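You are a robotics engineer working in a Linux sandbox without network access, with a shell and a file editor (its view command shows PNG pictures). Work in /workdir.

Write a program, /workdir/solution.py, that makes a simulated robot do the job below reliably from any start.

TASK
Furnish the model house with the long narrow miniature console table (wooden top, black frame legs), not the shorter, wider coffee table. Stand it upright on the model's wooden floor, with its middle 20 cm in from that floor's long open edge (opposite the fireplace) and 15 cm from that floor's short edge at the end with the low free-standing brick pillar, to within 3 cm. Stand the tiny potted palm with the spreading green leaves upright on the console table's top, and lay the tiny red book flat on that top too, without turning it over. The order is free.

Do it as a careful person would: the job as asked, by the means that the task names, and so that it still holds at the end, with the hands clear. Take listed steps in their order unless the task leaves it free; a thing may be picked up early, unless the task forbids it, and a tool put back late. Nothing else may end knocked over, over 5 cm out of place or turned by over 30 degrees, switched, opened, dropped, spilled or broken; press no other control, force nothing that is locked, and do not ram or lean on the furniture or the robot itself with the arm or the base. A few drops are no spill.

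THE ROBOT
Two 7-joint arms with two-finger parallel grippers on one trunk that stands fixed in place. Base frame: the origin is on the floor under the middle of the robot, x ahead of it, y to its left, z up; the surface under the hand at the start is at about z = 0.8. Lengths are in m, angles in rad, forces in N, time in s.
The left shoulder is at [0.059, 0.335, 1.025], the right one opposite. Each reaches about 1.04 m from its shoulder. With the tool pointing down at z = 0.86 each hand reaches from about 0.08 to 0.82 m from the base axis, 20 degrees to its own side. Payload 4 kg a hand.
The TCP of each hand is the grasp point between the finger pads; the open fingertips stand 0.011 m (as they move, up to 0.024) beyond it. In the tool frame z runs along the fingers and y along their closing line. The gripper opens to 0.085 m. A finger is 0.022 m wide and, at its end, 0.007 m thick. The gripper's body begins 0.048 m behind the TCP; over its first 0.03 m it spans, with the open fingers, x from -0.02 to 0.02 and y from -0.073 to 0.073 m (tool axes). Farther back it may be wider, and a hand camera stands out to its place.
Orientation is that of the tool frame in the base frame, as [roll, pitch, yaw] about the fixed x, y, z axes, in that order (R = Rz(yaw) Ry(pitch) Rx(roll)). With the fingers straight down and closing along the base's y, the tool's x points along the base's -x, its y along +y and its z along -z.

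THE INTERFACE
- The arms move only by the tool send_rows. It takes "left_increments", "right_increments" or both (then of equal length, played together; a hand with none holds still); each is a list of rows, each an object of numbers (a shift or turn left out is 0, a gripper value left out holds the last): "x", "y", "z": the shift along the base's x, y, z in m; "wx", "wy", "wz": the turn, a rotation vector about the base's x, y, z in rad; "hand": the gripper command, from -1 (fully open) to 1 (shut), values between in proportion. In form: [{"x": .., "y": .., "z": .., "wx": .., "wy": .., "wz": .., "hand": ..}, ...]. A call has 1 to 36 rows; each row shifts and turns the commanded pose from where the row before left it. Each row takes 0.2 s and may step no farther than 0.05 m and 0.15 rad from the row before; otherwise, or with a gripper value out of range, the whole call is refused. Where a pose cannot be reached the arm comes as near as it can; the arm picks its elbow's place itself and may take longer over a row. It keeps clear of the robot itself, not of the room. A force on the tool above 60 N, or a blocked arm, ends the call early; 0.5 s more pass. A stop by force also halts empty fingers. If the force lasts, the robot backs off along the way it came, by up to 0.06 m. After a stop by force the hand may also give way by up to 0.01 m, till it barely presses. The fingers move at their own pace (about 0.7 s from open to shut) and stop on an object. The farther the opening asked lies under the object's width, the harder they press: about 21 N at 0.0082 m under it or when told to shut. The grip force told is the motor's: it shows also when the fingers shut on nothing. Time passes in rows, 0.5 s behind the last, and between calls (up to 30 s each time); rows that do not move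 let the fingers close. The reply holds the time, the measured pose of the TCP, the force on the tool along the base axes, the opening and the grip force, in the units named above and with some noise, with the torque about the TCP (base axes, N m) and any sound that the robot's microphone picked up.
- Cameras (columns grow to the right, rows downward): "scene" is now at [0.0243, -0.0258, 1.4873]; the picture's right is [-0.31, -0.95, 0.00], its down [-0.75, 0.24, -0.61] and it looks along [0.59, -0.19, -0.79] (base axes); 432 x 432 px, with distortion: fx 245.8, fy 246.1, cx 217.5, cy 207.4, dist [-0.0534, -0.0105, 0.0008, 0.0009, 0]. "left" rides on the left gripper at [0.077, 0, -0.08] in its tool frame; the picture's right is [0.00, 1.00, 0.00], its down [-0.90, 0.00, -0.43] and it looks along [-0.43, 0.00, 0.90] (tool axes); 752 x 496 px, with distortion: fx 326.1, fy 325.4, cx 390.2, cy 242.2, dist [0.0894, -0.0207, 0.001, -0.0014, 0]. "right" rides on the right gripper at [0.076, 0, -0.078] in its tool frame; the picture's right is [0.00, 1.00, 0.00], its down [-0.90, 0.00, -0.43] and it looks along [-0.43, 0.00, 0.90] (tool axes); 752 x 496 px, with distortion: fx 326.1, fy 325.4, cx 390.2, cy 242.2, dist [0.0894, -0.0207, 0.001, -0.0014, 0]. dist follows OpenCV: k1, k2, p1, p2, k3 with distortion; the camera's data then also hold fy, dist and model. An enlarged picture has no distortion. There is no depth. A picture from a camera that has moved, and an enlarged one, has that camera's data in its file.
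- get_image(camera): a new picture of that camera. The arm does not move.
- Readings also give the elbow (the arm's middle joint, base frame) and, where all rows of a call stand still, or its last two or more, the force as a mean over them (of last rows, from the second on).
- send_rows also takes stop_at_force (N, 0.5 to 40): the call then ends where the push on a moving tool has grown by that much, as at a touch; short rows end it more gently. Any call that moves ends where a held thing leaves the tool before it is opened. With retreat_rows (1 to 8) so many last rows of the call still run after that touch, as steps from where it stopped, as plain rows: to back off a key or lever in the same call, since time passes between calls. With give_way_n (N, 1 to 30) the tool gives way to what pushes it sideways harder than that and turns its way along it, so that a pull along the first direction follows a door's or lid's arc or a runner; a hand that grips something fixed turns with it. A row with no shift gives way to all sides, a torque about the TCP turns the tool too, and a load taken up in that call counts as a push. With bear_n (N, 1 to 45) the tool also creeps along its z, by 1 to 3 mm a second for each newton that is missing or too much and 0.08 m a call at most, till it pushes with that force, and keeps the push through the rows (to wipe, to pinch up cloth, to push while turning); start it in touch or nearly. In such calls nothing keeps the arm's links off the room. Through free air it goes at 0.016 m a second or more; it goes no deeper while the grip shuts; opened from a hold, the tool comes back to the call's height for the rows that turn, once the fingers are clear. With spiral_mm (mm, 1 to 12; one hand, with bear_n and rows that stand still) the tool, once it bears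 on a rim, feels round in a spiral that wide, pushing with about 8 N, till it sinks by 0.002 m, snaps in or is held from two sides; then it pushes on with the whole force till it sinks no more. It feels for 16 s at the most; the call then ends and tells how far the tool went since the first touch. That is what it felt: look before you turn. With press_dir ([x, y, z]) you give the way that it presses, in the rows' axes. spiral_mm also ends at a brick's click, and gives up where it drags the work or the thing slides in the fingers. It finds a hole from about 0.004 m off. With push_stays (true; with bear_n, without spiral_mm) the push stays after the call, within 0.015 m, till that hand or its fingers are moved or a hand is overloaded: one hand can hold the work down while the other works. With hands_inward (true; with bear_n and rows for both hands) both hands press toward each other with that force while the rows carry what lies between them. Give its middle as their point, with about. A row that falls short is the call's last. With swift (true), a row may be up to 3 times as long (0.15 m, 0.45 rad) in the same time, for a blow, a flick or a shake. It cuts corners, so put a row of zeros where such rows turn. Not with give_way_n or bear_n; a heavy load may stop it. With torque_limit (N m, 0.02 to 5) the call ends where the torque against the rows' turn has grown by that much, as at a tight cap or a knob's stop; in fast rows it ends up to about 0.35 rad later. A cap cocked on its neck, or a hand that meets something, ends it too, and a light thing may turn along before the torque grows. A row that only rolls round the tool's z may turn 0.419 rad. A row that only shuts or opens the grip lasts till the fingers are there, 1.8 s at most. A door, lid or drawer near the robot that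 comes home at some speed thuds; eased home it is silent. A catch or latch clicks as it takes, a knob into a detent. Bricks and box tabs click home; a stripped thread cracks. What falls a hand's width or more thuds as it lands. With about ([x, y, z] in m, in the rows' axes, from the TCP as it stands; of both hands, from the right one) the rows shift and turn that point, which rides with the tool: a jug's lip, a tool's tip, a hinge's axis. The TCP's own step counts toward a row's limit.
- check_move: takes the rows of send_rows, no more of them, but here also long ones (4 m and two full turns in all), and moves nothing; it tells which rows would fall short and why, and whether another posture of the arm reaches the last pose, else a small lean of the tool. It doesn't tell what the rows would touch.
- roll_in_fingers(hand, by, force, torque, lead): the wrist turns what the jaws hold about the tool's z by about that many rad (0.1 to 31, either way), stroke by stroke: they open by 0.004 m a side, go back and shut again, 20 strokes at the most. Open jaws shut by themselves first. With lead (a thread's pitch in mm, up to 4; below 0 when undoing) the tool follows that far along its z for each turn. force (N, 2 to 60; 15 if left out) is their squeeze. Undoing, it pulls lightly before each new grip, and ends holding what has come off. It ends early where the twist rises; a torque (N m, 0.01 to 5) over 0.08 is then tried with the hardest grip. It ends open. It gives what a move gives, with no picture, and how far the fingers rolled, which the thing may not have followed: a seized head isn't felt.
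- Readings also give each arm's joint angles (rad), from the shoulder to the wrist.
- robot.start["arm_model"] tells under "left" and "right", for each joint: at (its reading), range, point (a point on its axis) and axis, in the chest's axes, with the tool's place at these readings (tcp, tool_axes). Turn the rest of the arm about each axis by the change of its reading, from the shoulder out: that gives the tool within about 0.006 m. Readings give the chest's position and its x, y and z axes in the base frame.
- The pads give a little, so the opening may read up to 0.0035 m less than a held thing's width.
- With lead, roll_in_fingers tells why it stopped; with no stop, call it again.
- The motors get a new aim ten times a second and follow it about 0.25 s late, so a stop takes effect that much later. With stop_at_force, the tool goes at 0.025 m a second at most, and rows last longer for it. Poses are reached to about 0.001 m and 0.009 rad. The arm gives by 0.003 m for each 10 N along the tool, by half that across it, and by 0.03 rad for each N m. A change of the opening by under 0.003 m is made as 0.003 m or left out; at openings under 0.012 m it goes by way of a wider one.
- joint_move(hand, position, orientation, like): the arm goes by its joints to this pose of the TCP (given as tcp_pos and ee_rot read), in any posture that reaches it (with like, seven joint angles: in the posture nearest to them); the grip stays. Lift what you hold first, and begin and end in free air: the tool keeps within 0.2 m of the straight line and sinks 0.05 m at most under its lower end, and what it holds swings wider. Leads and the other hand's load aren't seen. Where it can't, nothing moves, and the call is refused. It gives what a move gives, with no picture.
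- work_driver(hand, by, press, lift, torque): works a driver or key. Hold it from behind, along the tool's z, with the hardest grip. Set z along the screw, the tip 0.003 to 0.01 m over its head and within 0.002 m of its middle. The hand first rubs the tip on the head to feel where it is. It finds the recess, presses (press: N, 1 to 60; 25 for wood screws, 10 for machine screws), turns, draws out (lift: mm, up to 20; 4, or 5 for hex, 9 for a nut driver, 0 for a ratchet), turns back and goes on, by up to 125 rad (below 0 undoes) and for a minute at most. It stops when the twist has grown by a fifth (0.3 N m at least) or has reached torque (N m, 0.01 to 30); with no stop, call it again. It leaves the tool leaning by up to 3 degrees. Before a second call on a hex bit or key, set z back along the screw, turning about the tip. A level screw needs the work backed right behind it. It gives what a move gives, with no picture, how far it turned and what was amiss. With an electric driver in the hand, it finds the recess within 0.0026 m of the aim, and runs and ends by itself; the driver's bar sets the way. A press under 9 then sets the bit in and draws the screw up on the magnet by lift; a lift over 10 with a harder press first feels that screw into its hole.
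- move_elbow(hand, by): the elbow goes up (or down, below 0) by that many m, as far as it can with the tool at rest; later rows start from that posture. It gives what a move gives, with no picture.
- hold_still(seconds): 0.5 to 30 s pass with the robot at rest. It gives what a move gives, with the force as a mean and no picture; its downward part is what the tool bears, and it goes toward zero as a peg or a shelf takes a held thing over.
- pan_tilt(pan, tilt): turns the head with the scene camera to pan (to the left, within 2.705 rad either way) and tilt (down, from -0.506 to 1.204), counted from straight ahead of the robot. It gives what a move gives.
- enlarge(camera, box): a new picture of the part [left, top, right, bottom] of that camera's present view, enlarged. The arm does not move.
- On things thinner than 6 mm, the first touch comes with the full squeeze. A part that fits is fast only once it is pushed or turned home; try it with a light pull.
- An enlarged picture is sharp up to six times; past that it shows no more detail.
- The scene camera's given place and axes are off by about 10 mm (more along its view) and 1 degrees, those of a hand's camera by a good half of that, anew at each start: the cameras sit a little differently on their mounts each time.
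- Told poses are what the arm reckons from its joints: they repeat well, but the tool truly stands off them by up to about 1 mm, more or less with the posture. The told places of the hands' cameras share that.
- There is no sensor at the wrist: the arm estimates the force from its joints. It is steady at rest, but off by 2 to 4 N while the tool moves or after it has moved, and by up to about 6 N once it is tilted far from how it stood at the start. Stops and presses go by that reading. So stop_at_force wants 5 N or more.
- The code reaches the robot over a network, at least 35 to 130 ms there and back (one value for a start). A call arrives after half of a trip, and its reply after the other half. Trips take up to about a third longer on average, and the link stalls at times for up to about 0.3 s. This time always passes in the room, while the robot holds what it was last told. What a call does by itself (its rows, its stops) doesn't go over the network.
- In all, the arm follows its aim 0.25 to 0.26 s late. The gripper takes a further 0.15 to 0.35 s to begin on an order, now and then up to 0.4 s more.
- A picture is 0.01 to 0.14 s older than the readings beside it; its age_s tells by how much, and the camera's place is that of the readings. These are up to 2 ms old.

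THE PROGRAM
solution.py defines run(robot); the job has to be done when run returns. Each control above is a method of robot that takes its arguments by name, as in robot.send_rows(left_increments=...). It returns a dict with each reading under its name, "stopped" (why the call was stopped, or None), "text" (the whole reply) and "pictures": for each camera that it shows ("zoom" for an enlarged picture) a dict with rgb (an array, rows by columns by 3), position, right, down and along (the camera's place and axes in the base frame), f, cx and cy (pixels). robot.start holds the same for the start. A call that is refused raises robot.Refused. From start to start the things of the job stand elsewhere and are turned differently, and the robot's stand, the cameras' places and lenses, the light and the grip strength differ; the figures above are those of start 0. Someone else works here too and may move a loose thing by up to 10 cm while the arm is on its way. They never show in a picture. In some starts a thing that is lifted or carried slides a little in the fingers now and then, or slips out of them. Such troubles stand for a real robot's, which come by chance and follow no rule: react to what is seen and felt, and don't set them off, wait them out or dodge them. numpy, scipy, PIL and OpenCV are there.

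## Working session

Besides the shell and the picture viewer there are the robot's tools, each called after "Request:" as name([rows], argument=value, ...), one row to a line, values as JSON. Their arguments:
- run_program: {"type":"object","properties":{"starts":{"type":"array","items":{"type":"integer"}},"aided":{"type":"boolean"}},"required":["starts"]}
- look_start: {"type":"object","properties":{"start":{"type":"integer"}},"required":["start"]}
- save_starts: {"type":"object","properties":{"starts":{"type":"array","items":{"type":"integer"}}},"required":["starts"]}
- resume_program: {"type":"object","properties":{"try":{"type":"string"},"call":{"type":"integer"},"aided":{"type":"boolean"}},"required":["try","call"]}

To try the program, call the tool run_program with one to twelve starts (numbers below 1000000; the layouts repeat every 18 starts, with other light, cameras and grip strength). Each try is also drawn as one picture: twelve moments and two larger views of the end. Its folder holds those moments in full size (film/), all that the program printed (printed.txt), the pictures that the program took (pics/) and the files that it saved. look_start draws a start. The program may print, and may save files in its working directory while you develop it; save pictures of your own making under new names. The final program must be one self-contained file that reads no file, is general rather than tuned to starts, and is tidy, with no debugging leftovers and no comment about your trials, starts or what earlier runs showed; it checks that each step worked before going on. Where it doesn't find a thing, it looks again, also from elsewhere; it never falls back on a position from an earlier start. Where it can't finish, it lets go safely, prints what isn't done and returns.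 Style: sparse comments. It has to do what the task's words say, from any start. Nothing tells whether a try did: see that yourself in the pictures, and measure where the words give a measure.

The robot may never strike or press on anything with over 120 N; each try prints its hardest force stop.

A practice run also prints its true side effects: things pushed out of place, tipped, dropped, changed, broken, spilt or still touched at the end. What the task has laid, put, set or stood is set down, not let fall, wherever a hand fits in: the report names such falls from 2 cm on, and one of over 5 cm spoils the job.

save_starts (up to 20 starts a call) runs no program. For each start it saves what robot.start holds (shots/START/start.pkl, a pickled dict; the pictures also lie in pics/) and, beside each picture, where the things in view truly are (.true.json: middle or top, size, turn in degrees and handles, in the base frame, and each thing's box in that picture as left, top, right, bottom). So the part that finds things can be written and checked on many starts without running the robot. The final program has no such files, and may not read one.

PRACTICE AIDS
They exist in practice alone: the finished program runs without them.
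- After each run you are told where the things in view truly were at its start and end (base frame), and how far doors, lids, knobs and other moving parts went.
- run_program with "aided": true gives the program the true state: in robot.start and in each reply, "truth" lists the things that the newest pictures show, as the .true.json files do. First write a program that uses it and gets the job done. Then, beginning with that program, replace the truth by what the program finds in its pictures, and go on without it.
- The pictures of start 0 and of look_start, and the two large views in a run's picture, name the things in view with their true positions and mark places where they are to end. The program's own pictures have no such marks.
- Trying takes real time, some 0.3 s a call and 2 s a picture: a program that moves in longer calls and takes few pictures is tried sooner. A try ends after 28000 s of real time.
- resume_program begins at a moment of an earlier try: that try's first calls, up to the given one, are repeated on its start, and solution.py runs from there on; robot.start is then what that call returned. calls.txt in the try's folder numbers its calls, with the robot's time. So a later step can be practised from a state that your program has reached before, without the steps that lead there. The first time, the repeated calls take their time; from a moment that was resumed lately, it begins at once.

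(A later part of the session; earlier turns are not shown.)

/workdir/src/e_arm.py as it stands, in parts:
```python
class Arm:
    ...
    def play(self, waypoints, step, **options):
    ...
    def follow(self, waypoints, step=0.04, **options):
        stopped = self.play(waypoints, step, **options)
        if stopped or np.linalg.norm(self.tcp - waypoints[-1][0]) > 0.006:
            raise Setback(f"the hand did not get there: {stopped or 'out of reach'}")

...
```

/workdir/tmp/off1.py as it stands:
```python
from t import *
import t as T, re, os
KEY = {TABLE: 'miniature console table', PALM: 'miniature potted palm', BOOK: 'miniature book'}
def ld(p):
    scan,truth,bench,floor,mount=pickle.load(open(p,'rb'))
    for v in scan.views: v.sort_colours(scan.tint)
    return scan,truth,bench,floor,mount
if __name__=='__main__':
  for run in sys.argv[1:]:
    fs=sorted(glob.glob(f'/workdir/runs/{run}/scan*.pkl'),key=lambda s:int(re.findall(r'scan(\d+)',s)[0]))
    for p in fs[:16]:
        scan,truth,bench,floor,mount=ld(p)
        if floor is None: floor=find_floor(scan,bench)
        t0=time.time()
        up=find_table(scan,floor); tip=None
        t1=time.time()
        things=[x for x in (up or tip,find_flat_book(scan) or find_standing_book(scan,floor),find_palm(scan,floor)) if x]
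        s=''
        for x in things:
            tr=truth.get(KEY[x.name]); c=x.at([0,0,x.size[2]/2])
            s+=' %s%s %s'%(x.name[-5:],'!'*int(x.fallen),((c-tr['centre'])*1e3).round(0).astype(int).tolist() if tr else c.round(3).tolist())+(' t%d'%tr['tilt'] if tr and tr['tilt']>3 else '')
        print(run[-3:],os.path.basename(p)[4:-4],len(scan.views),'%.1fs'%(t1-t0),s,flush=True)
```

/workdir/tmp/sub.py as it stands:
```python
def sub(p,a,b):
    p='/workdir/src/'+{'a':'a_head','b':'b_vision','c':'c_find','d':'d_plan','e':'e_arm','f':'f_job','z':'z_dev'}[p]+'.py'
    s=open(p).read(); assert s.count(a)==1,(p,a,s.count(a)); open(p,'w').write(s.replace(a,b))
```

```bash
cd /workdir && awk '$1>=86 && $1<=110 || ($1>=214 && $1<=238) || ($1>=257 && $1<=270)' runs/030_start141/elbow.txt; sed -n '228,238p;260,268p' runs/030_start141/calls.txt | cut -c1-200
```

```text
86 send_rows  [0.3271, 0.1411, 1.2899] [0.632, 0.888, 0.108, 1.311, -0.759, 1.138, -1.089] [0.4437, -0.1257, 0.8493]
87 send_rows  [0.327, 0.141, 1.2892] [0.634, 0.888, 0.108, 1.309, -0.759, 1.138, -1.091] [0.4436, -0.1269, 0.8497]
89 send_rows  [0.3162, 0.1741, 1.3199] [0.567, 0.791, 0.106, 1.454, -0.745, 1.134, -1.007] [0.4332, -0.0739, 0.8681]
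90 send_rows  [0.2981, 0.153, 1.323] [0.658, 0.78, 0.161, 1.365, -0.52, 1.23, -0.911] [0.4309, -0.0457, 0.8707]
91 send_rows  [0.2699, 0.126, 1.3279] [0.789, 0.764, 0.173, 1.299, -0.248, 1.196, -0.709] [0.451, -0.0448, 0.8752]
92 send_rows  [0.235, 0.137, 1.3549] [0.855, 0.667, 0.136, 1.485, -0.044, 0.887, -0.424] [0.4684, -0.048, 0.8764]
93 send_rows  [0.24, 0.1869, 1.3782] [0.695, 0.578, -0.049, 1.745, 0.04, 0.436, 0.0] [0.4852, -0.0553, 0.8758]
94 send_rows  [0.3399, 0.311, 1.3378] [0.091, 0.74, -0.67, 1.843, 0.129, 0.157, 0.593] [0.5008, -0.068, 0.8726]
95 move_elbow 0.028535201485610062 [0.294, 0.2431, 1.3641] [0.379, 0.637, -0.223, 1.848, -1.045, 0.305, 1.649] [0.5011, -0.0676, 0.8723]
96 send_rows  [0.3889, 0.309, 1.286] [0.084, 0.908, -0.438, 1.613, -0.956, 0.682, 2.122] [0.5131, -0.0862, 0.8663]
97 send_rows  [0.3889, 0.2909, 1.2841] [0.136, 0.915, -0.503, 1.7, -1.063, 0.541, 2.201] [0.473, -0.1239, 0.8546]
98 send_rows  [0.3911, 0.291, 1.2811] [0.134, 0.923, -0.504, 1.7, -1.066, 0.536, 2.208] [0.4728, -0.1238, 0.8518]
100 send_rows  [0.402, 0.296, 1.2669] [0.119, 0.963, -0.529, 1.702, -1.08, 0.508, 2.258] [0.4734, -0.1239, 0.8371]
101 send_rows  [0.402, 0.296, 1.2669] [0.119, 0.963, -0.529, 1.702, -1.08, 0.508, 2.258] [0.4733, -0.1239, 0.8371]
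102 send_rows  [0.3901, 0.3109, 1.2848] [0.075, 0.911, -0.517, 1.73, -1.051, 0.559, 2.232] [0.4754, -0.1005, 0.8557]
103 send_rows  [0.3901, 0.3109, 1.2848] [0.075, 0.911, -0.517, 1.73, -1.051, 0.559, 2.234] [0.4754, -0.1006, 0.8555]
104 send_rows  [0.274, 0.3039, 1.386] [0.15, 0.543, -0.386, 1.56, -0.864, 0.913, 1.721] [0.4754, -0.1, 1.0506]
105 send_rows  [0.274, 0.3039, 1.386] [0.15, 0.543, -0.386, 1.559, -0.864, 0.913, 1.721] [0.4754, -0.1003, 1.0505]
106 send_rows  [0.274, 0.3039, 1.386] [0.15, 0.545, -0.386, 1.559, -0.864, 0.913, 1.721] [0.4754, -0.1003, 1.0504]
107 send_rows  [0.17, 0.2402, 1.421] [0.723, 0.344, -0.066, 1.566, -0.36, 0.773, 0.731] [0.4161, -0.1338, 1.0541]
108 send_rows  [0.1551, 0.1471, 1.392] [1.119, 0.51, 0.134, 1.161, -0.052, 1.281, -0.059] [0.3552, -0.1671, 1.058]
109 send_rows  [0.155, 0.1478, 1.3921] [1.117, 0.508, 0.133, 1.161, -0.054, 1.281, -0.056] [0.3552, -0.1672, 1.0585]
215 send_rows  [0.1881, 0.2349, 1.4138] [0.67, 0.387, 0.086, 1.354, -0.061, 1.208, 0.168] [0.4872, 0.0182, 1.0571]
216 send_rows  [0.1839, 0.2849, 1.4241] [0.387, 0.319, -0.108, 1.573, -0.361, 0.876, 0.867] [0.5023, -0.002, 1.0555]
217 send_rows  [0.2619, 0.3259, 1.394] [0.047, 0.506, -0.337, 1.525, -0.756, 0.998, 1.655] [0.5165, -0.0225, 1.0529]
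218 send_rows  [0.374, 0.3449, 1.305] [-0.03, 0.848, -0.461, 1.234, -0.771, 1.316, 1.927] [0.5285, -0.0399, 1.0326]
219 send_rows  [0.41, 0.3459, 1.2569] [-0.028, 0.991, -0.445, 1.319, -0.775, 1.183, 2.11] [0.5278, -0.0395, 0.9283]
220 send_rows  [0.4348, 0.3471, 1.215] [-0.03, 1.108, -0.445, 1.328, -0.764, 1.11, 2.204] [0.528, -0.0391, 0.86]
222 send_rows  [0.4419, 0.327, 1.201] [0.023, 1.145, -0.431, 1.34, -0.808, 1.054, 2.244] [0.5178, -0.0653, 0.8357]
223 send_rows  [0.443, 0.3272, 1.1991] [0.023, 1.15, -0.433, 1.337, -0.806, 1.052, 2.246] [0.5182, -0.0653, 0.8333]
224 send_rows  [0.4421, 0.325, 1.2] [0.03, 1.147, -0.426, 1.328, -0.796, 1.063, 2.234] [0.5181, -0.0648, 0.8335]
225 send_rows  [0.442, 0.3249, 1.201] [0.028, 1.147, -0.428, 1.332, -0.796, 1.059, 2.236] [0.5176, -0.0646, 0.834]
227 send_rows  [0.4272, 0.3348, 1.2301] [0.003, 1.068, -0.468, 1.48, -0.824, 0.988, 2.271] [0.4827, -0.0655, 0.8543]
228 send_rows  [0.3641, 0.3309, 1.3161] [0.019, 0.813, -0.546, 1.899, -1.18, 0.436, 2.306] [0.4587, -0.0639, 0.8603]
229 send_rows  [0.248, 0.209, 1.3809] [0.595, 0.562, -0.089, 1.972, -1.213, 0.222, 1.613] [0.4503, -0.0727, 0.8666]
230 send_rows  [0.248, 0.209, 1.3809] [0.595, 0.56, -0.091, 1.972, -1.213, 0.222, 1.613] [0.4503, -0.0726, 0.8667]
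231 send_rows  [0.2201, 0.2191, 1.398] [0.634, 0.482, -0.009, 2.0, -1.117, 0.291, 1.511] [0.443, -0.0578, 0.892]
232 send_rows  [0.2201, 0.2191, 1.398] [0.634, 0.482, -0.009, 1.998, -1.117, 0.291, 1.511] [0.4431, -0.0579, 0.8918]
233 send_rows  [0.1282, 0.2539, 1.433] [0.895, 0.239, 0.321, 1.749, -0.564, 0.717, 0.867] [0.4435, -0.0578, 1.0511]
234 send_rows  [0.1282, 0.2539, 1.433] [0.894, 0.241, 0.319, 1.751, -0.565, 0.717, 0.869] [0.4435, -0.0579, 1.0503]
235 send_rows  [0.1282, 0.2539, 1.433] [0.894, 0.241, 0.319, 1.751, -0.565, 0.717, 0.869] [0.4435, -0.0578, 1.0503]
236 send_rows  [0.1039, 0.142, 1.399] [1.374, 0.469, 0.569, 1.286, -0.267, 1.257, 0.113] [0.3479, -0.1409, 1.0573]
238 send_rows  [0.1558, 0.081, 1.351] [1.227, 0.677, 0.527, 0.92, -0.347, 1.417, 0.122] [0.4012, -0.2015, 1.0578]
258 send_rows  [0.258, -0.0181, 1.156] [1.068, 1.248, 0.45, 0.456, -0.077, 1.817, 0.827] [0.4681, -0.1183, 0.8501]
260 send_rows  [0.258, -0.0189, 1.152] [1.068, 1.257, 0.447, 0.463, -0.077, 1.803, 0.822] [0.4686, -0.1185, 0.8421]
261 send_rows  [0.258, -0.0189, 1.152] [1.068, 1.257, 0.447, 0.463, -0.077, 1.803, 0.822] [0.4686, -0.1184, 0.8421]
262 send_rows  [0.2738, -0.0181, 1.1268] [1.035, 1.319, 0.442, 0.215, -0.084, 1.979, 0.812] [0.4674, -0.1325, 0.8683]
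263 send_rows  [0.228, 0.0278, 1.2649] [1.08, 0.958, 0.321, 0.475, 0.099, 2.046, 0.864] [0.4273, -0.087, 1.036]
264 send_rows  [0.2252, 0.031, 1.2698] [1.082, 0.942, 0.323, 0.48, 0.101, 2.046, 0.864] [0.4263, -0.0863, 1.0438]
265 send_rows  [0.2252, 0.031, 1.2698] [1.082, 0.942, 0.323, 0.48, 0.101, 2.046, 0.864] [0.4264, -0.0864, 1.0439]
266 send_rows  [0.12, 0.174, 1.4111] [1.237, 0.401, 0.396, 1.358, -0.18, 1.215, 0.106] [0.356, -0.1124, 1.0575]
268 send_rows  [0.147, 0.1079, 1.3709] [1.222, 0.599, 0.375, 1.04, -0.209, 1.337, 0.03] [0.3749, -0.1914, 1.0563]
270 send_rows  [0.2021, 0.1, 1.3471] [1.038, 0.693, 0.377, 0.864, -0.274, 1.424, 0.185] [0.4627, -0.169, 1.0573]
228 379.3 s send_rows
229 379.3 s enlarge
230 380.9 s send_rows
231 380.9 s enlarge
232 382.5 s send_rows
233 382.5 s enlarge
234 383.9 s send_rows
235 383.9 s enlarge
236 389.1 s send_rows
237 389.2 s enlarge
238 390.7 s send_rows
260 424.6 s send_rows
261 427.8 s move_elbow
262 429.6 s send_rows
263 431.3 s send_rows
264 432.4 s send_rows
265 432.5 s enlarge
266 437.0 s send_rows
267 438.1 s send_rows
268 439.9 s send_rows
```

```bash
cd /workdir/tmp && python - <<'E'
from sub import sub
sub('e','''    def follow(self, waypoints, step=0.04, **options):
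        stopped = self.play(waypoints, step, **options)
        if stopped or np.linalg.norm(self.tcp - waypoints[-1][0]) > 0.006:''','''    def follow(self, waypoints, step=0.04, slack=0.006, **options):
        stopped = self.play(waypoints, step, **options)
        if stopped or np.linalg.norm(self.tcp - waypoints[-1][0]) > slack:''')
sub('f','''            self.arm.follow(waypoints)
''','''            self.arm.follow(waypoints, slack=0.05)
''')
E
cd .. && sh build.sh && cat build.sh && cat tmp/ev.py tmp/ev3.py && cat src/b_vision.py
```

```text
cd /workdir; cat src/[a-f]_*.py > solution.py; [ "$1" = final ] || cat src/z_dev.py >> solution.py; python3 -c "import ast;ast.parse(open('solution.py').read())"
from off1 import *
part=int(sys.argv[1]); out=[]
for p,t,seen,nv,onfloor in pickle.load(open('index.pkl','rb'))[part::2]:
    scan,truth,bench,floor,mount=ld(p); t0=time.time(); u=find_table(scan,floor); tag=p[-21:-4].replace('/scan',':')[-7:]
    e=None if u is None else np.r_[(u.at([0,0,.0185])-t['centre'])@yawed(np.radians(t['yaw']+90))*1e3,np.degrees(np.arccos(min(u.axes[2,2],1)))-t['tilt']]
    out.append((tag,round(t['tilt']),seen,nv,onfloor,e,time.time()-t0))
pickle.dump(out,open(f'rows{part}.pkl','wb'))
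import pickle,numpy as np
R=pickle.load(open('rows0.pkl','rb'))+pickle.load(open('rows1.pkl','rb'))
print(len(R),'time',np.mean([r[6] for r in R]).round(2),max(r[6] for r in R))
print('missed',[r[:4] for r in R if r[5] is None and r[2]>=3][:30])
W=[(*r[:4],r[5].round().astype(int).tolist()) for r in R if r[5] is not None and (np.linalg.norm(r[5][:3])>5 or abs(r[5][3])>5)]
print('wrong',len(W)); print([w for w in W if w[2]>=3][:30]); print([w for w in W if w[2]<3][:30])


class View:
    """An enlarged hand-camera picture with its pinhole camera."""

    def __init__(self, picture, mount):
        self.rgb = np.ascontiguousarray(picture["rgb"])
        self.size = self.rgb.shape[1::-1]
        self.K = np.array([[picture["f"], 0, picture["cx"]], [0, picture["f"], picture["cy"]], [0, 0, 1.0]])
        axes = np.column_stack([picture[k] for k in ("right", "down", "along")])
        self.told = np.array(picture["position"], float), Rotation.from_matrix(axes).as_matrix()
        self.remount(mount)
        self.masks = {}

    def remount(self, mount):
        origin, axes = self.told
        self.origin = origin + axes @ mount[:3]
        self.axes = axes @ Rotation.from_rotvec(mount[3:]).as_matrix()

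    def project(self, points):
        q = (np.asarray(points) - self.origin) @ self.axes @ self.K.T
        return q[..., :2] / np.maximum(q[..., 2:], 1e-4)

    def shows(self, points, margin=0):
        pixels = self.project(points)
        return ((pixels >= margin) & (pixels <= np.subtract(self.size, 1 + margin))).all(-1)

    def local_rays(self, pixels):
        rays = np.insert(np.asarray(pixels, float), 2, 1, axis=-1) @ np.linalg.inv(self.K).T
        return rays / np.linalg.norm(rays, axis=-1, keepdims=True)

    def rays(self, pixels):
        return self.local_rays(pixels) @ self.axes.T

    def on_plane(self, pixels, z):
        rays = self.rays(pixels)
        return self.origin + rays * ((z - self.origin[2]) / rays[..., 2])[..., None]

    def homography(self, z):
        """Maps (x, y) on the level plane at z to pixels."""
        return self.K @ self.axes.T @ np.column_stack([[1, 0, 0], [0, 1, 0], [0, 0, z] - self.origin])

    def chroma(self):
        """Log ratios of red to green and of green to blue."""
        logs = np.log(cv2.GaussianBlur(self.rgb, (0, 0), 0.8).astype(np.float32) + 12)
        return logs[..., :2] - logs[..., 1:]

    def logs_at(self, points):
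        """Log colours at a grid of points."""
        return np.log(cv2.remap(cv2.GaussianBlur(self.rgb, (0, 0), 1), np.float32(self.project(points)), None,
                                cv2.INTER_LINEAR, borderMode=cv2.BORDER_REPLICATE) + np.float32(25))

    def sort_colours(self, tint):
        """Marks crimson, leaf-green, blue-grey, brown and dark pixels, judged against the bench's tint."""
        red, yellow = np.moveaxis(self.chroma() - tint, -1, 0)
        light = cv2.GaussianBlur(self.rgb, (0, 0), 0.8).max(-1)
        self.masks = {BOOK: (red > 0.3) & (red - yellow > 0.48), PALM: (red < -0.17) & (yellow > 0.3),
                      GREY: (red + yellow < -0.13) & (red > -0.3), WOOD: red > 0.17,
                      DARK: ndimage.minimum_filter(light, 5) < 0.55 * np.median(light)}

    def sees(self, colour, points):
        columns, rows = np.moveaxis(self.project(points).round().astype(int), -1, 0)
        return self.masks[colour][rows.clip(0, self.size[1] - 1), columns.clip(0, self.size[0] - 1)]


def meet(o1, d1, o2, d2):
    """Where pairs of rays come closest, and the signed gap between them."""
    normal = np.cross(d1, d2)
    squared = np.maximum((normal * normal).sum(-1), 1e-9)
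    along = (np.cross(o2 - o1, d2) * normal).sum(-1) / squared
    return o1 + d1 * along[..., None], ((o2 - o1) * normal).sum(-1) / np.sqrt(squared)


def calibrate(views):
    """Finds how the camera really sits on the hand, from features seen in several views."""
    sift = cv2.SIFT_create(1200, contrastThreshold=0.015)
    features = []
    for view in views:
        keys, descriptors = sift.detectAndCompute(cv2.cvtColor(view.rgb, cv2.COLOR_RGB2GRAY), None)
        features.append((view.local_rays(np.array([k.pt for k in keys]) - 0.25), descriptors))
    pairs = np.array([(i, j, *features[i][0][a.queryIdx], *features[j][0][a.trainIdx])
                      for i, j in itertools.combinations(range(len(views)), 2)
                      for a, b in cv2.BFMatcher().knnMatch(features[i][1], features[j][1], k=2)
                      if a.distance < 0.8 * b.distance])

    def triangulate(mount):
        for view in views:
            view.remount(mount)
        origins, axes = np.array([v.origin for v in views]), np.array([v.axes for v in views])
        i, j = pairs[:, :2].T.astype(int)
        return meet(origins[i], np.einsum("nab,nb->na", axes[i], pairs[:, 2:5]),
                    origins[j], np.einsum("nab,nb->na", axes[j], pairs[:, 5:]))

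    mount, spread = np.zeros(6), np.repeat([0.005, 0.01], 3)
    points, gap = triangulate(mount)
    pairs = pairs[(abs(gap) < 0.025) & (abs(points[:, 2] - BENCH_GUESS - 0.07) < 0.13)]
    for scale in (0.003, 0.001, 0.0004):
        mount = optimize.least_squares(lambda m: np.r_[triangulate(m)[1] / scale, m / spread],
                                       mount, loss="cauchy", x_scale=spread).x
    points, gap = triangulate(mount)
    return mount, points[abs(gap) < 0.0006]


HALF = np.array([[0.5, 0, -0.25], [0, 0.5, -0.25], [0, 0, 1]])
SUM = np.ones((1, 3), np.float32)


def detail(view):
    """Local contrast in brightness and colour at half size, and the pixels that lie on edges."""
    small = cv2.resize(view.rgb[:view.size[1] // 2 * 2], None, fx=0.5, fy=0.5, interpolation=cv2.INTER_AREA)
    logs = np.log(small.astype(np.float32) + 25)
    grey = logs.mean(-1, keepdims=True)
    logs = cv2.GaussianBlur(grey + 2.5 * (logs - grey), (0, 0), 0.6)
    dx, dy = (np.int16(cv2.Sobel(logs, -1, *order) * 125) for order in ((1, 0), (0, 1)))
    return logs - cv2.GaussianBlur(logs, (0, 0), 1.5), cv2.Canny(dx, dy, 20, 40, L2gradient=True) > 0


def sweep(view, others, details, bench):
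    """Height of each edge pixel of the half-size view; NaN where the other views leave it in doubt."""
    far = view.origin[2] - bench + 0.008
    levels = view.origin[2] - 1 / np.linspace(1 / far, 1 / (far - 0.19), 130)
    own, edges = details[view]
    index = np.flatnonzero(edges)

    def window(image):
        return cv2.GaussianBlur(cv2.transform(image, SUM), (5, 5), 1.2).ravel()[index]

    energy = window(own * own) + 1e-4
    matches = np.empty((len(others), len(levels), len(index)), np.float32)
    for k, z in enumerate(levels):
        to_plane = np.linalg.inv(HALF @ view.homography(z))
        for j, other in enumerate(others):
            warped = cv2.warpPerspective(details[other][0], HALF @ other.homography(z) @ to_plane, edges.shape[::-1],
                                         flags=cv2.INTER_LINEAR | cv2.WARP_INVERSE_MAP)
            matches[j, k] = 2 * window(own * warped) / (energy + window(warped * warped))
    scores = (matches.clip(0) ** 2).sum(0)
    best = scores.argmax(0).clip(1, len(levels) - 2)
    below, peak, above = (scores[best + d, np.arange(len(index))] for d in (-1, 0, 1))
    rival = np.where(abs(np.arange(len(levels))[:, None] - best) > 4, scores, 0).max(0)
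    sure = (peak > 1.0) & (peak > rival + 0.2) & (peak >= np.maximum(below, above))
    shift = (above - below) / np.maximum(2 * (2 * peak - above - below), 1e-6)
    height = np.full(edges.shape, np.nan, np.float32)
    height.flat[index[sure]] = np.interp(best + shift, np.arange(len(levels)), levels)[sure]
    return height


class Scan:
    """Points on the edges that at least two views agree on, and those among them that are red or green."""

    def __init__(self, views, bench, tint):
        self.views, self.tint = views, tint
        details = {view: detail(view) for view in views}
        middles = {view: view.on_plane(np.divide(view.size, 2), bench) for view in views}
        heights, clouds, marks = {}, [], {BOOK: [], PALM: []}
        for view in views:
            others = sorted((v for v in views if v is not view), key=lambda v: np.linalg.norm(
                np.r_[v.origin - view.origin, middles[v] - middles[view]]))
            heights[view] = height = sweep(view, others[:4], details, bench)
            rows, columns = np.nonzero(np.isfinite(height))
            clouds.append(view.on_plane(np.column_stack([columns, rows]) * 2 + 0.5, height[rows, columns]))
            view.sort_colours(tint)
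            for name in marks:
                marks[name].append(ndimage.maximum_filter(view.masks[name], 4)[rows * 2 + 1, columns * 2 + 1])
        points = np.vstack(clouds)
        confirmed, seen_through = np.zeros((2, len(points)), int)
        for view, height in heights.items():
            shown = view.shows(points, 5)
            u, v = (view.project(points[shown]) / 2 - 0.25).round().astype(int).T
            below = points[shown, 2] - [height[v + dv, u + du] for dv in (-1, 0, 1) for du in (-1, 0, 1)]
            agrees = (abs(below) < 0.002).any(0)
            confirmed[shown] += agrees
            seen_through[shown] += ~agrees & (below > 0.008).any(0)
        keep = (confirmed >= 2) & (confirmed > seen_through)
        keep[keep] = spatial.cKDTree(points[keep]).query(points[keep], [9], distance_upper_bound=0.004)[0][:, 0] < 1
        self.points = points[keep]
        self.coloured = {name: points[keep & np.concatenate(mark)] for name, mark in marks.items()}

    def showing(self, point, margin=15):
        return [view for view in self.views if view.shows(point, margin)] or self.views

    def share(self, colour, points):
        """For each point, the share of the views that see the colour there."""
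        return np.mean([view.sees(colour, points) for view in self.showing(points.reshape(-1, 3).mean(0))], 0)

    def covers(self, points):
        return sum(view.shows(points, 12) for view in self.views) >= min(4, len(self.views))
```

```bash
cd /workdir && cat src/c_find.py
```

```text
@dataclass
class Thing:
    """A box, told by the middle of its underside; a fallen thing is one that has the wrong side up."""
    name: str
    foot: np.ndarray
    axes: np.ndarray
    size: np.ndarray
    fallen: bool = False
    points: np.ndarray = None

    @property
    def yaw(self):
        return np.arctan2(self.axes[1, 0], self.axes[0, 0])

    @property
    def place(self):
        """The point under its middle, at the level of its lowest corner."""
        return self.at([0, 0, self.size[2] / 2]) - abs(self.axes[2]) @ self.size / 2 * UP

    @property
    def on_edge(self):
        return self.name == BOOK and self.size[2] > self.size[0]

    def at(self, local):
        return self.foot + np.asarray(local) @ self.axes.T

    def local(self, points):
        return (points - self.foot) @ self.axes

    def top(self, share):
        """A grid of points on that share of its upper face."""
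        return self.at(np.stack([*share / 2 * np.mgrid[-1:1:25j, -1:1:17j], np.ones((25, 17))], -1) * self.size)

    def contains(self, points, margin):
        local = self.local(points)
        return (outline_distance(local, self.size) < margin) & (local[..., 2] < self.size[2] + margin)


def outline_distance(local, size):
    return (abs(local[..., :2]) - size[:2] / 2).max(-1)


class Grid:
    """Square cells over a patch of the bench; rows run along x and columns along y."""

    def __init__(self, points, cell, border=0.0):
        self.cell, self.low = cell, np.min(points, 0)[:2] - border
        self.shape = tuple(self.index(np.max(points, 0)[:2] + border) + 1)

    def index(self, points):
        return np.round((np.asarray(points)[..., :2] - self.low) / self.cell).astype(int)

    def place(self, index):
        return self.low + np.asarray(index) * self.cell

    def cells(self):
        return self.place(np.stack(np.indices(self.shape), -1))

    def kernel_cells(self, radius, yaw):
        count = int(radius / self.cell)
        cells = np.stack(np.mgrid[-count:count + 1, -count:count + 1], -1) * self.cell
        return cells @ yawed(yaw)[:2, :2]

    def marks(self, points):
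        marked = np.zeros(self.shape, np.uint8)
        marked[tuple(self.index(points).T)] = 1
        return cv2.dilate(marked, np.ones((3, 3)))

    def best_match(self, images, kernels_at, yaws):
        """Score, place and yaw at which the kernels fit the images best."""
        best = (-np.inf,)
        for yaw in yaws:
            scores = sum(cv2.filter2D(np.float32(image), -1, np.float32(kernel), borderType=cv2.BORDER_CONSTANT)
                         for image, kernel in zip(images, kernels_at(yaw)))
            if scores.max() > best[0]:
                best = scores.max(), self.place(np.unravel_index(scores.argmax(), scores.shape)), yaw
        return best


def clusters(points, gap=0.004, least=20):
    if len(points) < least:
        return []
    pairs = spatial.cKDTree(points).query_pairs(gap, output_type="ndarray")
    links = sparse.coo_matrix((np.ones(len(pairs)), pairs.T), shape=(len(points),) * 2)
    labels = csgraph.connected_components(links, directed=False)[1]
    counts = np.bincount(labels)
    return [points[labels == k] for k in np.argsort(-counts) if counts[k] >= least]


def extent(values, trim=1):
    """Middle and size of the values' range, without the outermost few."""
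    low, high = np.percentile(values, [trim, 100 - trim], axis=0)
    return (low + high) / 2, high - low


@dataclass
class Floor:
    """The model's floor; from the corner by the low pillar it lies toward -x and -y of its own axes."""
    corner: np.ndarray
    yaw: float

    def inset(self, points):
        return (self.corner - points) @ yawed(self.yaw)[:, :2]

    def spot(self, inset):
        return self.corner - np.asarray(inset) @ yawed(self.yaw)[:, :2].T

    def ground_at(self, points, margin=0.0):
        return self.corner[2] - FLOOR_THICKNESS * (self.inset(points) < -margin).any(-1)

    def walls(self):
        return np.vstack([self.spot(np.mgrid[a:b:0.006, c:d:0.006].reshape(2, -1).T) + height * UP
                          for a, b, c, d, height in WALLS])


def find_floor(scan, bench):
    top = bench + FLOOR_THICKNESS
    grid = Grid(scan.points, 0.002, 0.05)
    cells = np.insert(grid.cells(), 2, top, -1)
    warmth = np.array([cv2.remap(view.chroma()[..., 1] - scan.tint[1], np.float32(view.project(cells)), None,
                                 cv2.INTER_NEAREST, borderValue=-9) for view in scan.views])
    second = np.sort(warmth, 0)[-2]
    wood = np.where(second > -5, np.clip((second - 0.22) / 0.1, -1, 1), 0)
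    rise = scan.points[:, 2] - top
    images = wood, grid.marks(scan.points[abs(rise) < 0.003]), grid.marks(scan.points[abs(rise - 0.09) < 0.03])

    def corner(yaw):
        inset = -grid.kernel_cells(0.2, yaw)
        edge = np.where((inset < [0.19, 0.15]).all(-1), inset.min(-1), 1)
        band, line = np.sign(edge) * (abs(edge) < 0.015), abs(edge) < 0.0015
        pillar = (abs(inset - [0.065, 0.075]) < [0.04, 0.045]).all(-1)
        return band / abs(band).sum(), line / line.sum(), 2 * pillar / pillar.sum()

    yaw = grid.best_match(images, corner, np.radians(np.arange(-45, 46, 1.5)))[2]
    score, place, yaw = grid.best_match(images, corner, yaw + np.radians(np.arange(-1.5, 1.6, 0.25)))
    return Floor(np.r_[place, top], yaw) if score > 1.7 else None


# The top differs from the floor by its hue, which shadow and glare hardly change.
HUE_FIRST = np.array([[0.7, 1.4, 4.9], [0.7, 0, -9.8], [0.7, -1.4, 4.9]])


def fit_top(views, points, table):
    """Moves the table to where its top holds the points and stands out by its colour; tells how well it does."""
    grid = Grid([table.foot], 0.0005, 0.11)
    cells = np.insert(grid.cells(), 2, table.foot[2] + table.size[2], -1)
    middle, unlike, count = outline_distance(table.local(cells), table.size) < -0.003, 0, 1e-6
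    for view in views:
        logs, shown = view.logs_at(cells), view.shows(cells, 3)
        difference = np.linalg.norm((logs - np.median(logs[middle], 0)) @ HUE_FIRST, axis=-1)
        unlike, count = unlike + shown * np.minimum(difference, 1), count + shown

    def outline(yaw):
        local = grid.kernel_cells(0.068, yaw)
        distance = outline_distance(local, table.size)
        band = np.sign(distance) * (abs(distance) < 0.003) * (1 + 2 * (abs(local[..., 0]) > table.size[0] / 2 - 0.003))
        return np.where(band > 0, band / band[band > 0].sum(), band / -band[band < 0].sum()), distance < 0.002

    marks = grid.marks(points[(abs(table.local(points)[:, :2]) < [0.1, 0.014]).all(1)])
    images = unlike / count, 0.4 * marks / marks.sum()
    score, place, yaw = grid.best_match(images, outline, table.yaw + np.radians(np.arange(-3, 3.1, 0.5)))
    return score, replace(table, foot=np.r_[place, table.foot[2]], axes=yawed(yaw))


def clutter(table, points):
    """Points round the table's top, for each point on its rim."""
    local = table.local(points)
    outside = outline_distance(local[abs(local[:, 2] - 0.035) < 0.005], table.size)
    return np.sum(abs(outside - 0.008) < 0.004) / (1 + np.sum(abs(outside) < 0.003))


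def upright_tables(scan, floor):
    """Long narrow wooden tops at the table's height over the bench or the floor, each with its score."""
    size = SIZE[TABLE]

    def outline(yaw):
        distance = outline_distance(grid.kernel_cells(0.075, yaw), size)
        rim, around = abs(distance + 0.0005) < 0.001, abs(distance - 0.007) < 0.002
        return [rim / rim.sum() - 0.7 * around / around.sum()]

    for ground in floor.corner[2] - np.array([FLOOR_THICKNESS, 0]):
        level = rest = scan.points[abs(scan.points[:, 2] - ground - size[2]) < 0.003]
        for _ in range(3):
            if len(rest) < 100:
                break
            grid = Grid(rest, 0.002, 0.03)
            score, place, yaw = grid.best_match([grid.marks(rest)], outline, np.radians(np.arange(0, 180, 2)))
            guess = Thing(TABLE, np.r_[place, ground], yawed(yaw), size)
            rest = rest[~guess.contains(rest, 0.006)]
            if score > 0.3 and scan.share(WOOD, guess.top(0.7)).mean() > 0.5:
                guess.foot[2] = np.median(level[guess.contains(level, 0.004), 2]) - size[2]
                clarity, table = fit_top(scan.showing(guess.at(size[2] * UP))[:6], level, guess)
                if clarity - min(clutter(table, level), 0.1) > 0.54:
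                    yield score + clarity, table


def table_wires():
    """Points along the rim of the top and along the bars of the frame, and which of them are on bars."""
    x, y, z = SIZE[TABLE] * [0.5, 0.5, 1] - [0.001, 0.0007, 0.0003]
    under, wires = z - 0.004, []
    for side in (-1, 1):
        leg = [[side * x, y, under], [side * x, y, 0.001], [side * x, -y, 0.001], [side * x, -y, under]]
        wires += [np.linspace(a, b, 8) for a, b in zip(leg, leg[1:])]
        wires += [np.linspace([-x, side * y, under], [x, side * y, under], 13),
                  np.linspace([-x, side * y, z], [x, side * y, z], 25),
                  np.linspace([side * x, -y, z], [side * x, y, z], 6)]
    wires = np.vstack(wires)
    return wires, wires[:, 2] < z - 0.001


WIRES, ON_BAR = table_wires()


def wires_in_sight(view, table):
    """Which of the wire points the table's top does not hide."""
    eye = table.local(view.origin)
    share = (table.size[2] - 0.0015 - WIRES[:, 2]) / (eye[2] - WIRES[:, 2])
    beside = outline_distance(WIRES + share[:, None] * (eye - WIRES), table.size) > 0
    return (~ON_BAR | beside | (share < 0)) & view.shows(table.at(WIRES))


def table_guesses(points, bench):
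    """Poses that lay a long edge of the top on a line of points, the best backed first."""
    low, cell = points.min(0) - 0.01, 0.002
    filled = np.zeros(np.int32((points.max(0) + 0.01 - low) / cell), bool)
    filled[tuple(np.int32((points - low) / cell).T)] = True
    filled = ndimage.maximum_filter(filled, 3)

    def backed(places):
        return filled[tuple(np.moveaxis(np.int32((places - low) / cell).clip(0, np.subtract(filled.shape, 1)), -1, 0))]

    ends = points[np.unique(np.round(points / 0.004), axis=0, return_index=True)[1]]
    a, b = ends[spatial.cKDTree(ends).query_pairs(0.124, output_type="ndarray").T]
    lines = np.flatnonzero((np.linalg.norm(b - a, axis=1) > 0.112) & (abs(b - a)[:, 2] < 0.045))
    lines = lines[backed(np.linspace(a[lines], b[lines], 17)).mean(0) > 0.75] if len(lines) else lines
    if not len(lines):
        return []
    middles, runs = (a + b)[lines] / 2, (b - a)[lines]
    distinct = np.unique(np.round(np.hstack([middles / 0.003, runs / 0.01])), axis=0, return_index=True)[1]
    middles, (x, y, z) = middles[distinct], runs[distinct].T
    level = Rotation.from_euler("ZY", np.column_stack([np.arctan2(y, x), -np.arctan2(z, np.hypot(x, y))])).as_matrix()
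    guesses = []
    for roll, side in itertools.product(np.radians(np.arange(0, 360, 10)), (-1, 1)):
        axes = level @ Rotation.from_euler("x", roll).as_matrix()
        feet = middles - axes @ [0, side * 0.011, 0.0355]
        wires = feet[:, None] + WIRES @ axes.transpose(0, 2, 1)
        scores = backed(wires).mean(1) * (wires[..., 2].min(1) > bench - 0.005)
        guesses += [(scores[k], Thing(TABLE, feet[k], axes[k], SIZE[TABLE])) for k in np.argsort(-scores)[:3]]
    return [table for _, table in sorted(guesses, key=lambda guess: -guess[0])[:60]]


def fit_table(scan, tree, raised, table):
    """Draws the wires onto the scan's points, and scores the fit by points, colours and free outline."""
    views = [view for view in scan.views if view.shows(table.at(WIRES)).mean() > 0.8]
    if len(views) < 2:
        return 0, table
    for reach in np.linspace(0.005, 0.002, 15):
        sight = np.array([wires_in_sight(view, table) for view in views])
        seen = sight.mean(0) > 0.6
        distances, nearest = tree.query(table.at(WIRES))
        backed = seen & (distances < reach)
        if backed.sum() < 30:
            return 0, table
        wires, points = WIRES[backed], scan.points[nearest[backed]]
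        axes = Rotation.align_vectors(points - points.mean(0), wires - wires.mean(0))[0].as_matrix()
        table = replace(table, foot=points.mean(0) - axes @ wires.mean(0), axes=axes, fallen=axes[2, 2] < 0.94)
    bars = sight[:, ON_BAR]
    pale_bars = np.mean(bars & ~np.array([view.sees(DARK, table.at(WIRES[ON_BAR])) for view in views])) * bars.mean()
    pale_top = np.mean([~view.sees(DARK, table.top(0.7)) & ~view.sees(WOOD, table.top(0.7)) for view in views])
    return backed.sum() / seen.sum() - pale_bars - pale_top - clutter(table, raised), table


def find_tipped_table(scan, floor):
    """The table in any pose, by its wire frame."""
    bench = floor.corner[2] - FLOOR_THICKNESS
    rise = scan.points[:, 2] - floor.ground_at(scan.points, 0.002)
    raised = scan.points[(rise > 0.003) & (rise < 0.075)]
    if len(raised) < 100:
        return None
    tree = spatial.cKDTree(scan.points)
    fits = [fit_table(scan, tree, raised, guess) for guess in table_guesses(raised, bench)]
    fits = [(score, table) for score, table in fits if score > 0.45 and -0.005 < table.place[2] - bench < 0.04]
    return max(fits, key=lambda fit: fit[0])[1] if fits else None


def find_table(scan, floor):
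    """A faint top counts only if the table is not seen in some other pose."""
    score, table = max(upright_tables(scan, floor), key=lambda found: found[0], default=(0, None))
    return table if score > 1.25 else find_tipped_table(scan, floor) or table


def book_in(view, top):
    """Middle and yaw of a red cover of the book's size close to the given point."""
    for contour in cv2.findContours(np.uint8(view.masks[BOOK]), cv2.RETR_EXTERNAL, cv2.CHAIN_APPROX_NONE)[0]:
        middle, sides, angle = cv2.minAreaRect(np.float32(view.on_plane(contour[:, 0], top[2])[:, :2] * 1000))
        middle, misfit = np.divide(middle, 1000), np.sort(sides)[::-1] / 1000 - SIZE[BOOK][:2]
        if np.linalg.norm(middle - top[:2]) < 0.006 and (abs(misfit - 0.0005) < 0.0025).all():
            return np.r_[middle, np.radians(angle + 90 * (sides[1] > sides[0]))]
    return None


def title_shows(view, point):
    """Whether the red cover at that point has gaps in its red."""
    patches = ndimage.label(ndimage.binary_fill_holes(view.masks[BOOK]))[0]
    column, row = view.project(point).round().astype(int).clip(0, np.subtract(view.size, 1))
    return patches[row, column] > 0 and view.masks[BOOK][patches == patches[row, column]].mean() < 0.98


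def find_flat_book(scan):
    """The red book on one of its covers; it counts as fallen if its title does not show."""
    for points in clusters(scan.coloured[BOOK]):
        middle, size = extent(points)
        if not 0.009 < size[:2].min() <= size[:2].max() < 0.024:
            continue
        top = np.r_[middle[:2], np.percentile(points[:, 2], 70)]
        fits = np.array([fit for fit in (book_in(view, top) for view in scan.showing(top)) if fit is not None])
        if len(fits) >= 2:
            yaw = fits[0, 2] + np.median(wrap(fits[:, 2] - fits[0, 2], np.pi))
            book = Thing(BOOK, np.r_[np.median(fits[:, :2], 0), top[2] - SIZE[BOOK][2]], yawed(yaw), SIZE[BOOK])
            plain = [view.sees(BOOK, book.top(0.7)).mean() > 0.93 for view in scan.showing(top)]
            return replace(book, fallen=np.mean(plain) > 0.4)
    return None


def find_standing_book(scan, floor):
    """The book on an end or an edge, by the strip of pages or spine on top; x is square to its covers."""
    found = []
    for red, size in itertools.product(clusters(scan.coloured[BOOK], least=10), SIZE[BOOK][[[2, 1, 0], [2, 0, 1]]]):
        top = red[np.argsort(red[:, 2])[int(0.8 * len(red))]]
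        if min(abs(top[2] - size[2] - floor.ground_at(top) - base) for base in (0, SIZE[TABLE][2])) > 0.003:
            continue
        grid = Grid([top], 0.0005, 0.022)

        def strip(yaw):
            distance = outline_distance(grid.kernel_cells(0.012, yaw), size)
            inside, around = distance < -0.0004, abs(distance - 0.0013) < 0.0006
            return [inside / inside.sum() - around / around.sum()]

        for colour in (GREY, BOOK):
            image = scan.share(colour, np.insert(grid.cells(), 2, top[2], -1))
            score, place, yaw = grid.best_match([image], strip, np.radians(np.arange(0, 180, 4)))
            if score > 0.7 and np.linalg.norm(place - top[:2]) < 0.011:
                found.append((score, Thing(BOOK, np.r_[place, top[2] - size[2]], yawed(yaw), size, True)))
    return max(found, key=lambda f: f[0])[1] if found else None


def fallen_palm(scan, leaves, top, ground):
    """The palm on its side, with x toward its crown, if its pot shows beside the leaves rather than under them."""
    crown, size = extent(leaves)[0][:2], FALLEN_PALM_SIZE
    top = max(top, ground + size[2] - 0.001)
    grid = Grid([crown], 0.0005, 0.028)
    cells = grid.cells()
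    grey = scan.share(GREY, np.insert(cells, 2, top - 0.007, -1))
    radius, distance = np.linalg.norm(grid.kernel_cells(0.008, 0), axis=-1), np.linalg.norm(cells - crown, axis=-1)
    disc, ring = radius < 0.0035, abs(radius - 0.007) < 0.001
    scores = ndimage.convolve(grey, disc / disc.sum() - 0.7 * ring / ring.sum()) * (abs(distance - 0.0115) < 0.0055)
    if scores.max() < 0.45 or grey[distance < 0.004].mean() > 0.1:
        return None
    pot = grid.place(np.unravel_index(scores.argmax(), scores.shape))
    pot = np.average(cells, (0, 1), (grey * (np.linalg.norm(cells - pot, axis=-1) < 0.0065))[..., None] * [1, 1])
    green = cells[(scan.share(PALM, np.insert(cells, 2, top - 0.005, -1)) > 0.4) & (distance < 0.016)]
    green = np.vstack([green, leaves[:, :2]])
    axes = yawed(np.arctan2(*(crown - pot)[::-1]))[:2, :2]
    axes = yawed(np.arctan2(*(axes @ [0.0125, extent((green - pot) @ axes[:, 1])[0]])[::-1]))
    return Thing(PALM, np.r_[pot, top - size[2]] + 0.0075 * axes[:, 0], axes, size, True, leaves)


def find_palm(scan, floor):
    for leaves in clusters(scan.coloured[PALM], 0.008):
        middle, size = extent(leaves)
        if 0.011 < size[:2].max() < 0.027 and middle[2] < floor.corner[2] + 0.073:
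            top = np.percentile(leaves[:, 2], 95)
            axes = yawed(max(np.arange(0, np.pi, 0.05), key=lambda a: extent(leaves @ yawed(a)[:, 0])[1]))
            foot = np.r_[(axes @ extent(leaves @ axes)[0])[:2], top - LEAF_HEIGHT]
            fallen = fallen_palm(scan, leaves, top, floor.ground_at(foot, -0.005))
            return fallen or Thing(PALM, foot, axes, SIZE[PALM], False, leaves)
    return None


def table_offset(view, table, ahead, left):
    """How far the top lies to the left of where it was seen, judged by the half toward the camera."""
    length, width, height = table.size
    along, across = np.mgrid[0.01:length / 2 + 0.015:0.0005, -0.03:0.0301:0.0005]
    points = table.at(height * UP) + along[..., None] * ahead + across[..., None] * left
    top = view.logs_at(points)
    sides = np.linalg.norm(np.gradient(top[along[:, 0] < length / 2 - 0.005].mean(0), axis=0), axis=1)
    ends = np.linalg.norm(np.gradient(top[:, abs(across[0]) < 0.008].mean(1), axis=0), axis=1)
    sides, apart = ndimage.maximum_filter(sides, 3), round(width / 0.0005)
    pairs = np.minimum(sides[:-apart], sides[apart:])
    offset = across[0, pairs.argmax()] + width / 2
    at_end = abs(along[:, 0] - length / 2) < 0.007
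    end_missing = ends[at_end].max() < 0.025 and view.shows(points[at_end, points.shape[1] // 2]).all()
    wooden = view.sees(WOOD, points[(along < length / 2) & (abs(across - offset) < width / 2)]).mean() > 0.6
    return offset if wooden and not end_missing and abs(offset) < 0.005 and pairs.max() > 0.025 else None


def offset_in_close_up(view, thing, left):
    """How far the thing lies toward the hand's left of where it was seen; None if it is not there any more."""
    if thing.name == TABLE and thing.fallen:
        bars = thing.at(WIRES[ON_BAR & wires_in_sight(view, thing)])
        shifts = np.mgrid[-2:3, -2:3, 0:1].reshape(3, -1).T * 0.001
        return 0.0 if len(bars) > 15 and view.sees(DARK, bars + shifts[:, None]).mean(1).max() > 0.55 else None
    if thing.name == TABLE:
        return table_offset(view, thing, np.cross(left, thing.axes[:, 2]), left)
    if thing.on_edge:
        return 0.0 if view.sees(BOOK, thing.at(np.linspace(0, thing.size[2], 20)[:, None] * UP)).mean() > 0.4 else None
    if thing.name == BOOK:
        fit = book_in(view, thing.at(thing.size[2] * UP))
        if fit is None or abs(wrap(fit[2] - thing.yaw, np.pi)) > 0.2:
            return None
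        return (fit[:2] - thing.foot[:2]) @ left[:2]
    middle = thing.points.mean(0)
    leaves = view.on_plane(np.argwhere(view.masks[PALM])[:, ::-1], middle[2])
    leaves = leaves[np.linalg.norm(leaves - middle, axis=1) < 0.018]
    if len(leaves) < 200 or np.linalg.norm(leaves.mean(0) - middle) > 0.006:
        return None
    return extent(leaves @ left, 0.3)[0] - extent(thing.points @ left)[0]
```

```bash
cd /workdir/tmp && (OMP_NUM_THREADS=1 python ev.py 0 & OMP_NUM_THREADS=1 python ev.py 1; wait) 2>&1 | tail -5; python ev3.py
```

```text
624 time 1.08 7.916876554489136
missed [('100:154', 90, 4, 4), ('110:132', 180, 4, 4), ('123:086', 180, 3, 4)]
wrong 15
[]
[('106:085', 0, 0, 4, [23, 0, 1, 0]), ('108:156', 49, 2, 4, [-2, -13, -1, -49]), ('120:565', 0, 1, 4, [-9, -1, 0, 0]), ('120:598', 0, 1, 4, [-21, 0, 1, 0]), ('120:480', 0, 1, 4, [16, 1, -1, 0]), ('120:496', 0, 0, 4, [17, 1, -1, 0]), ('120:524', 0, 1, 4, [11, 1, -1, 0]), ('120:582', 0, 0, 4, [22, 2, -1, 0]), ('129:202', 0, 0, 4, [23, 1, -1, 0]), ('120:089', 0, 0, 4, [20, 1, -1, 0]), ('109:264', 0, 1, 4, [10, 0, -2, 0]), ('106:085', 0, 0, 4, [23, 1, 0, 0]), ('106:117', 0, 0, 4, [23, 1, 1, 0]), ('122:206', 0, 1, 4, [8, 0, -1, 0]), ('122:331', 0, 1, 4, [11, 0, -1, 0])]
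```

```bash
cd /workdir && sh build.sh final && awk 'length>120{print FILENAME": "FNR}' solution.py; wc -l solution.py; grep -n "open(\|pickle\|truth\|print" solution.py; df -h /workdir | tail -1; cp solution.py tmp/final_v2.py
```

```text
1367 solution.py
1364:            print("Setback:", setback)
1367:    print("Not done: " + ", ".join(job.undone) if job.undone else "Done.")
/dev/vda        252G   13G   69G  16% /
```

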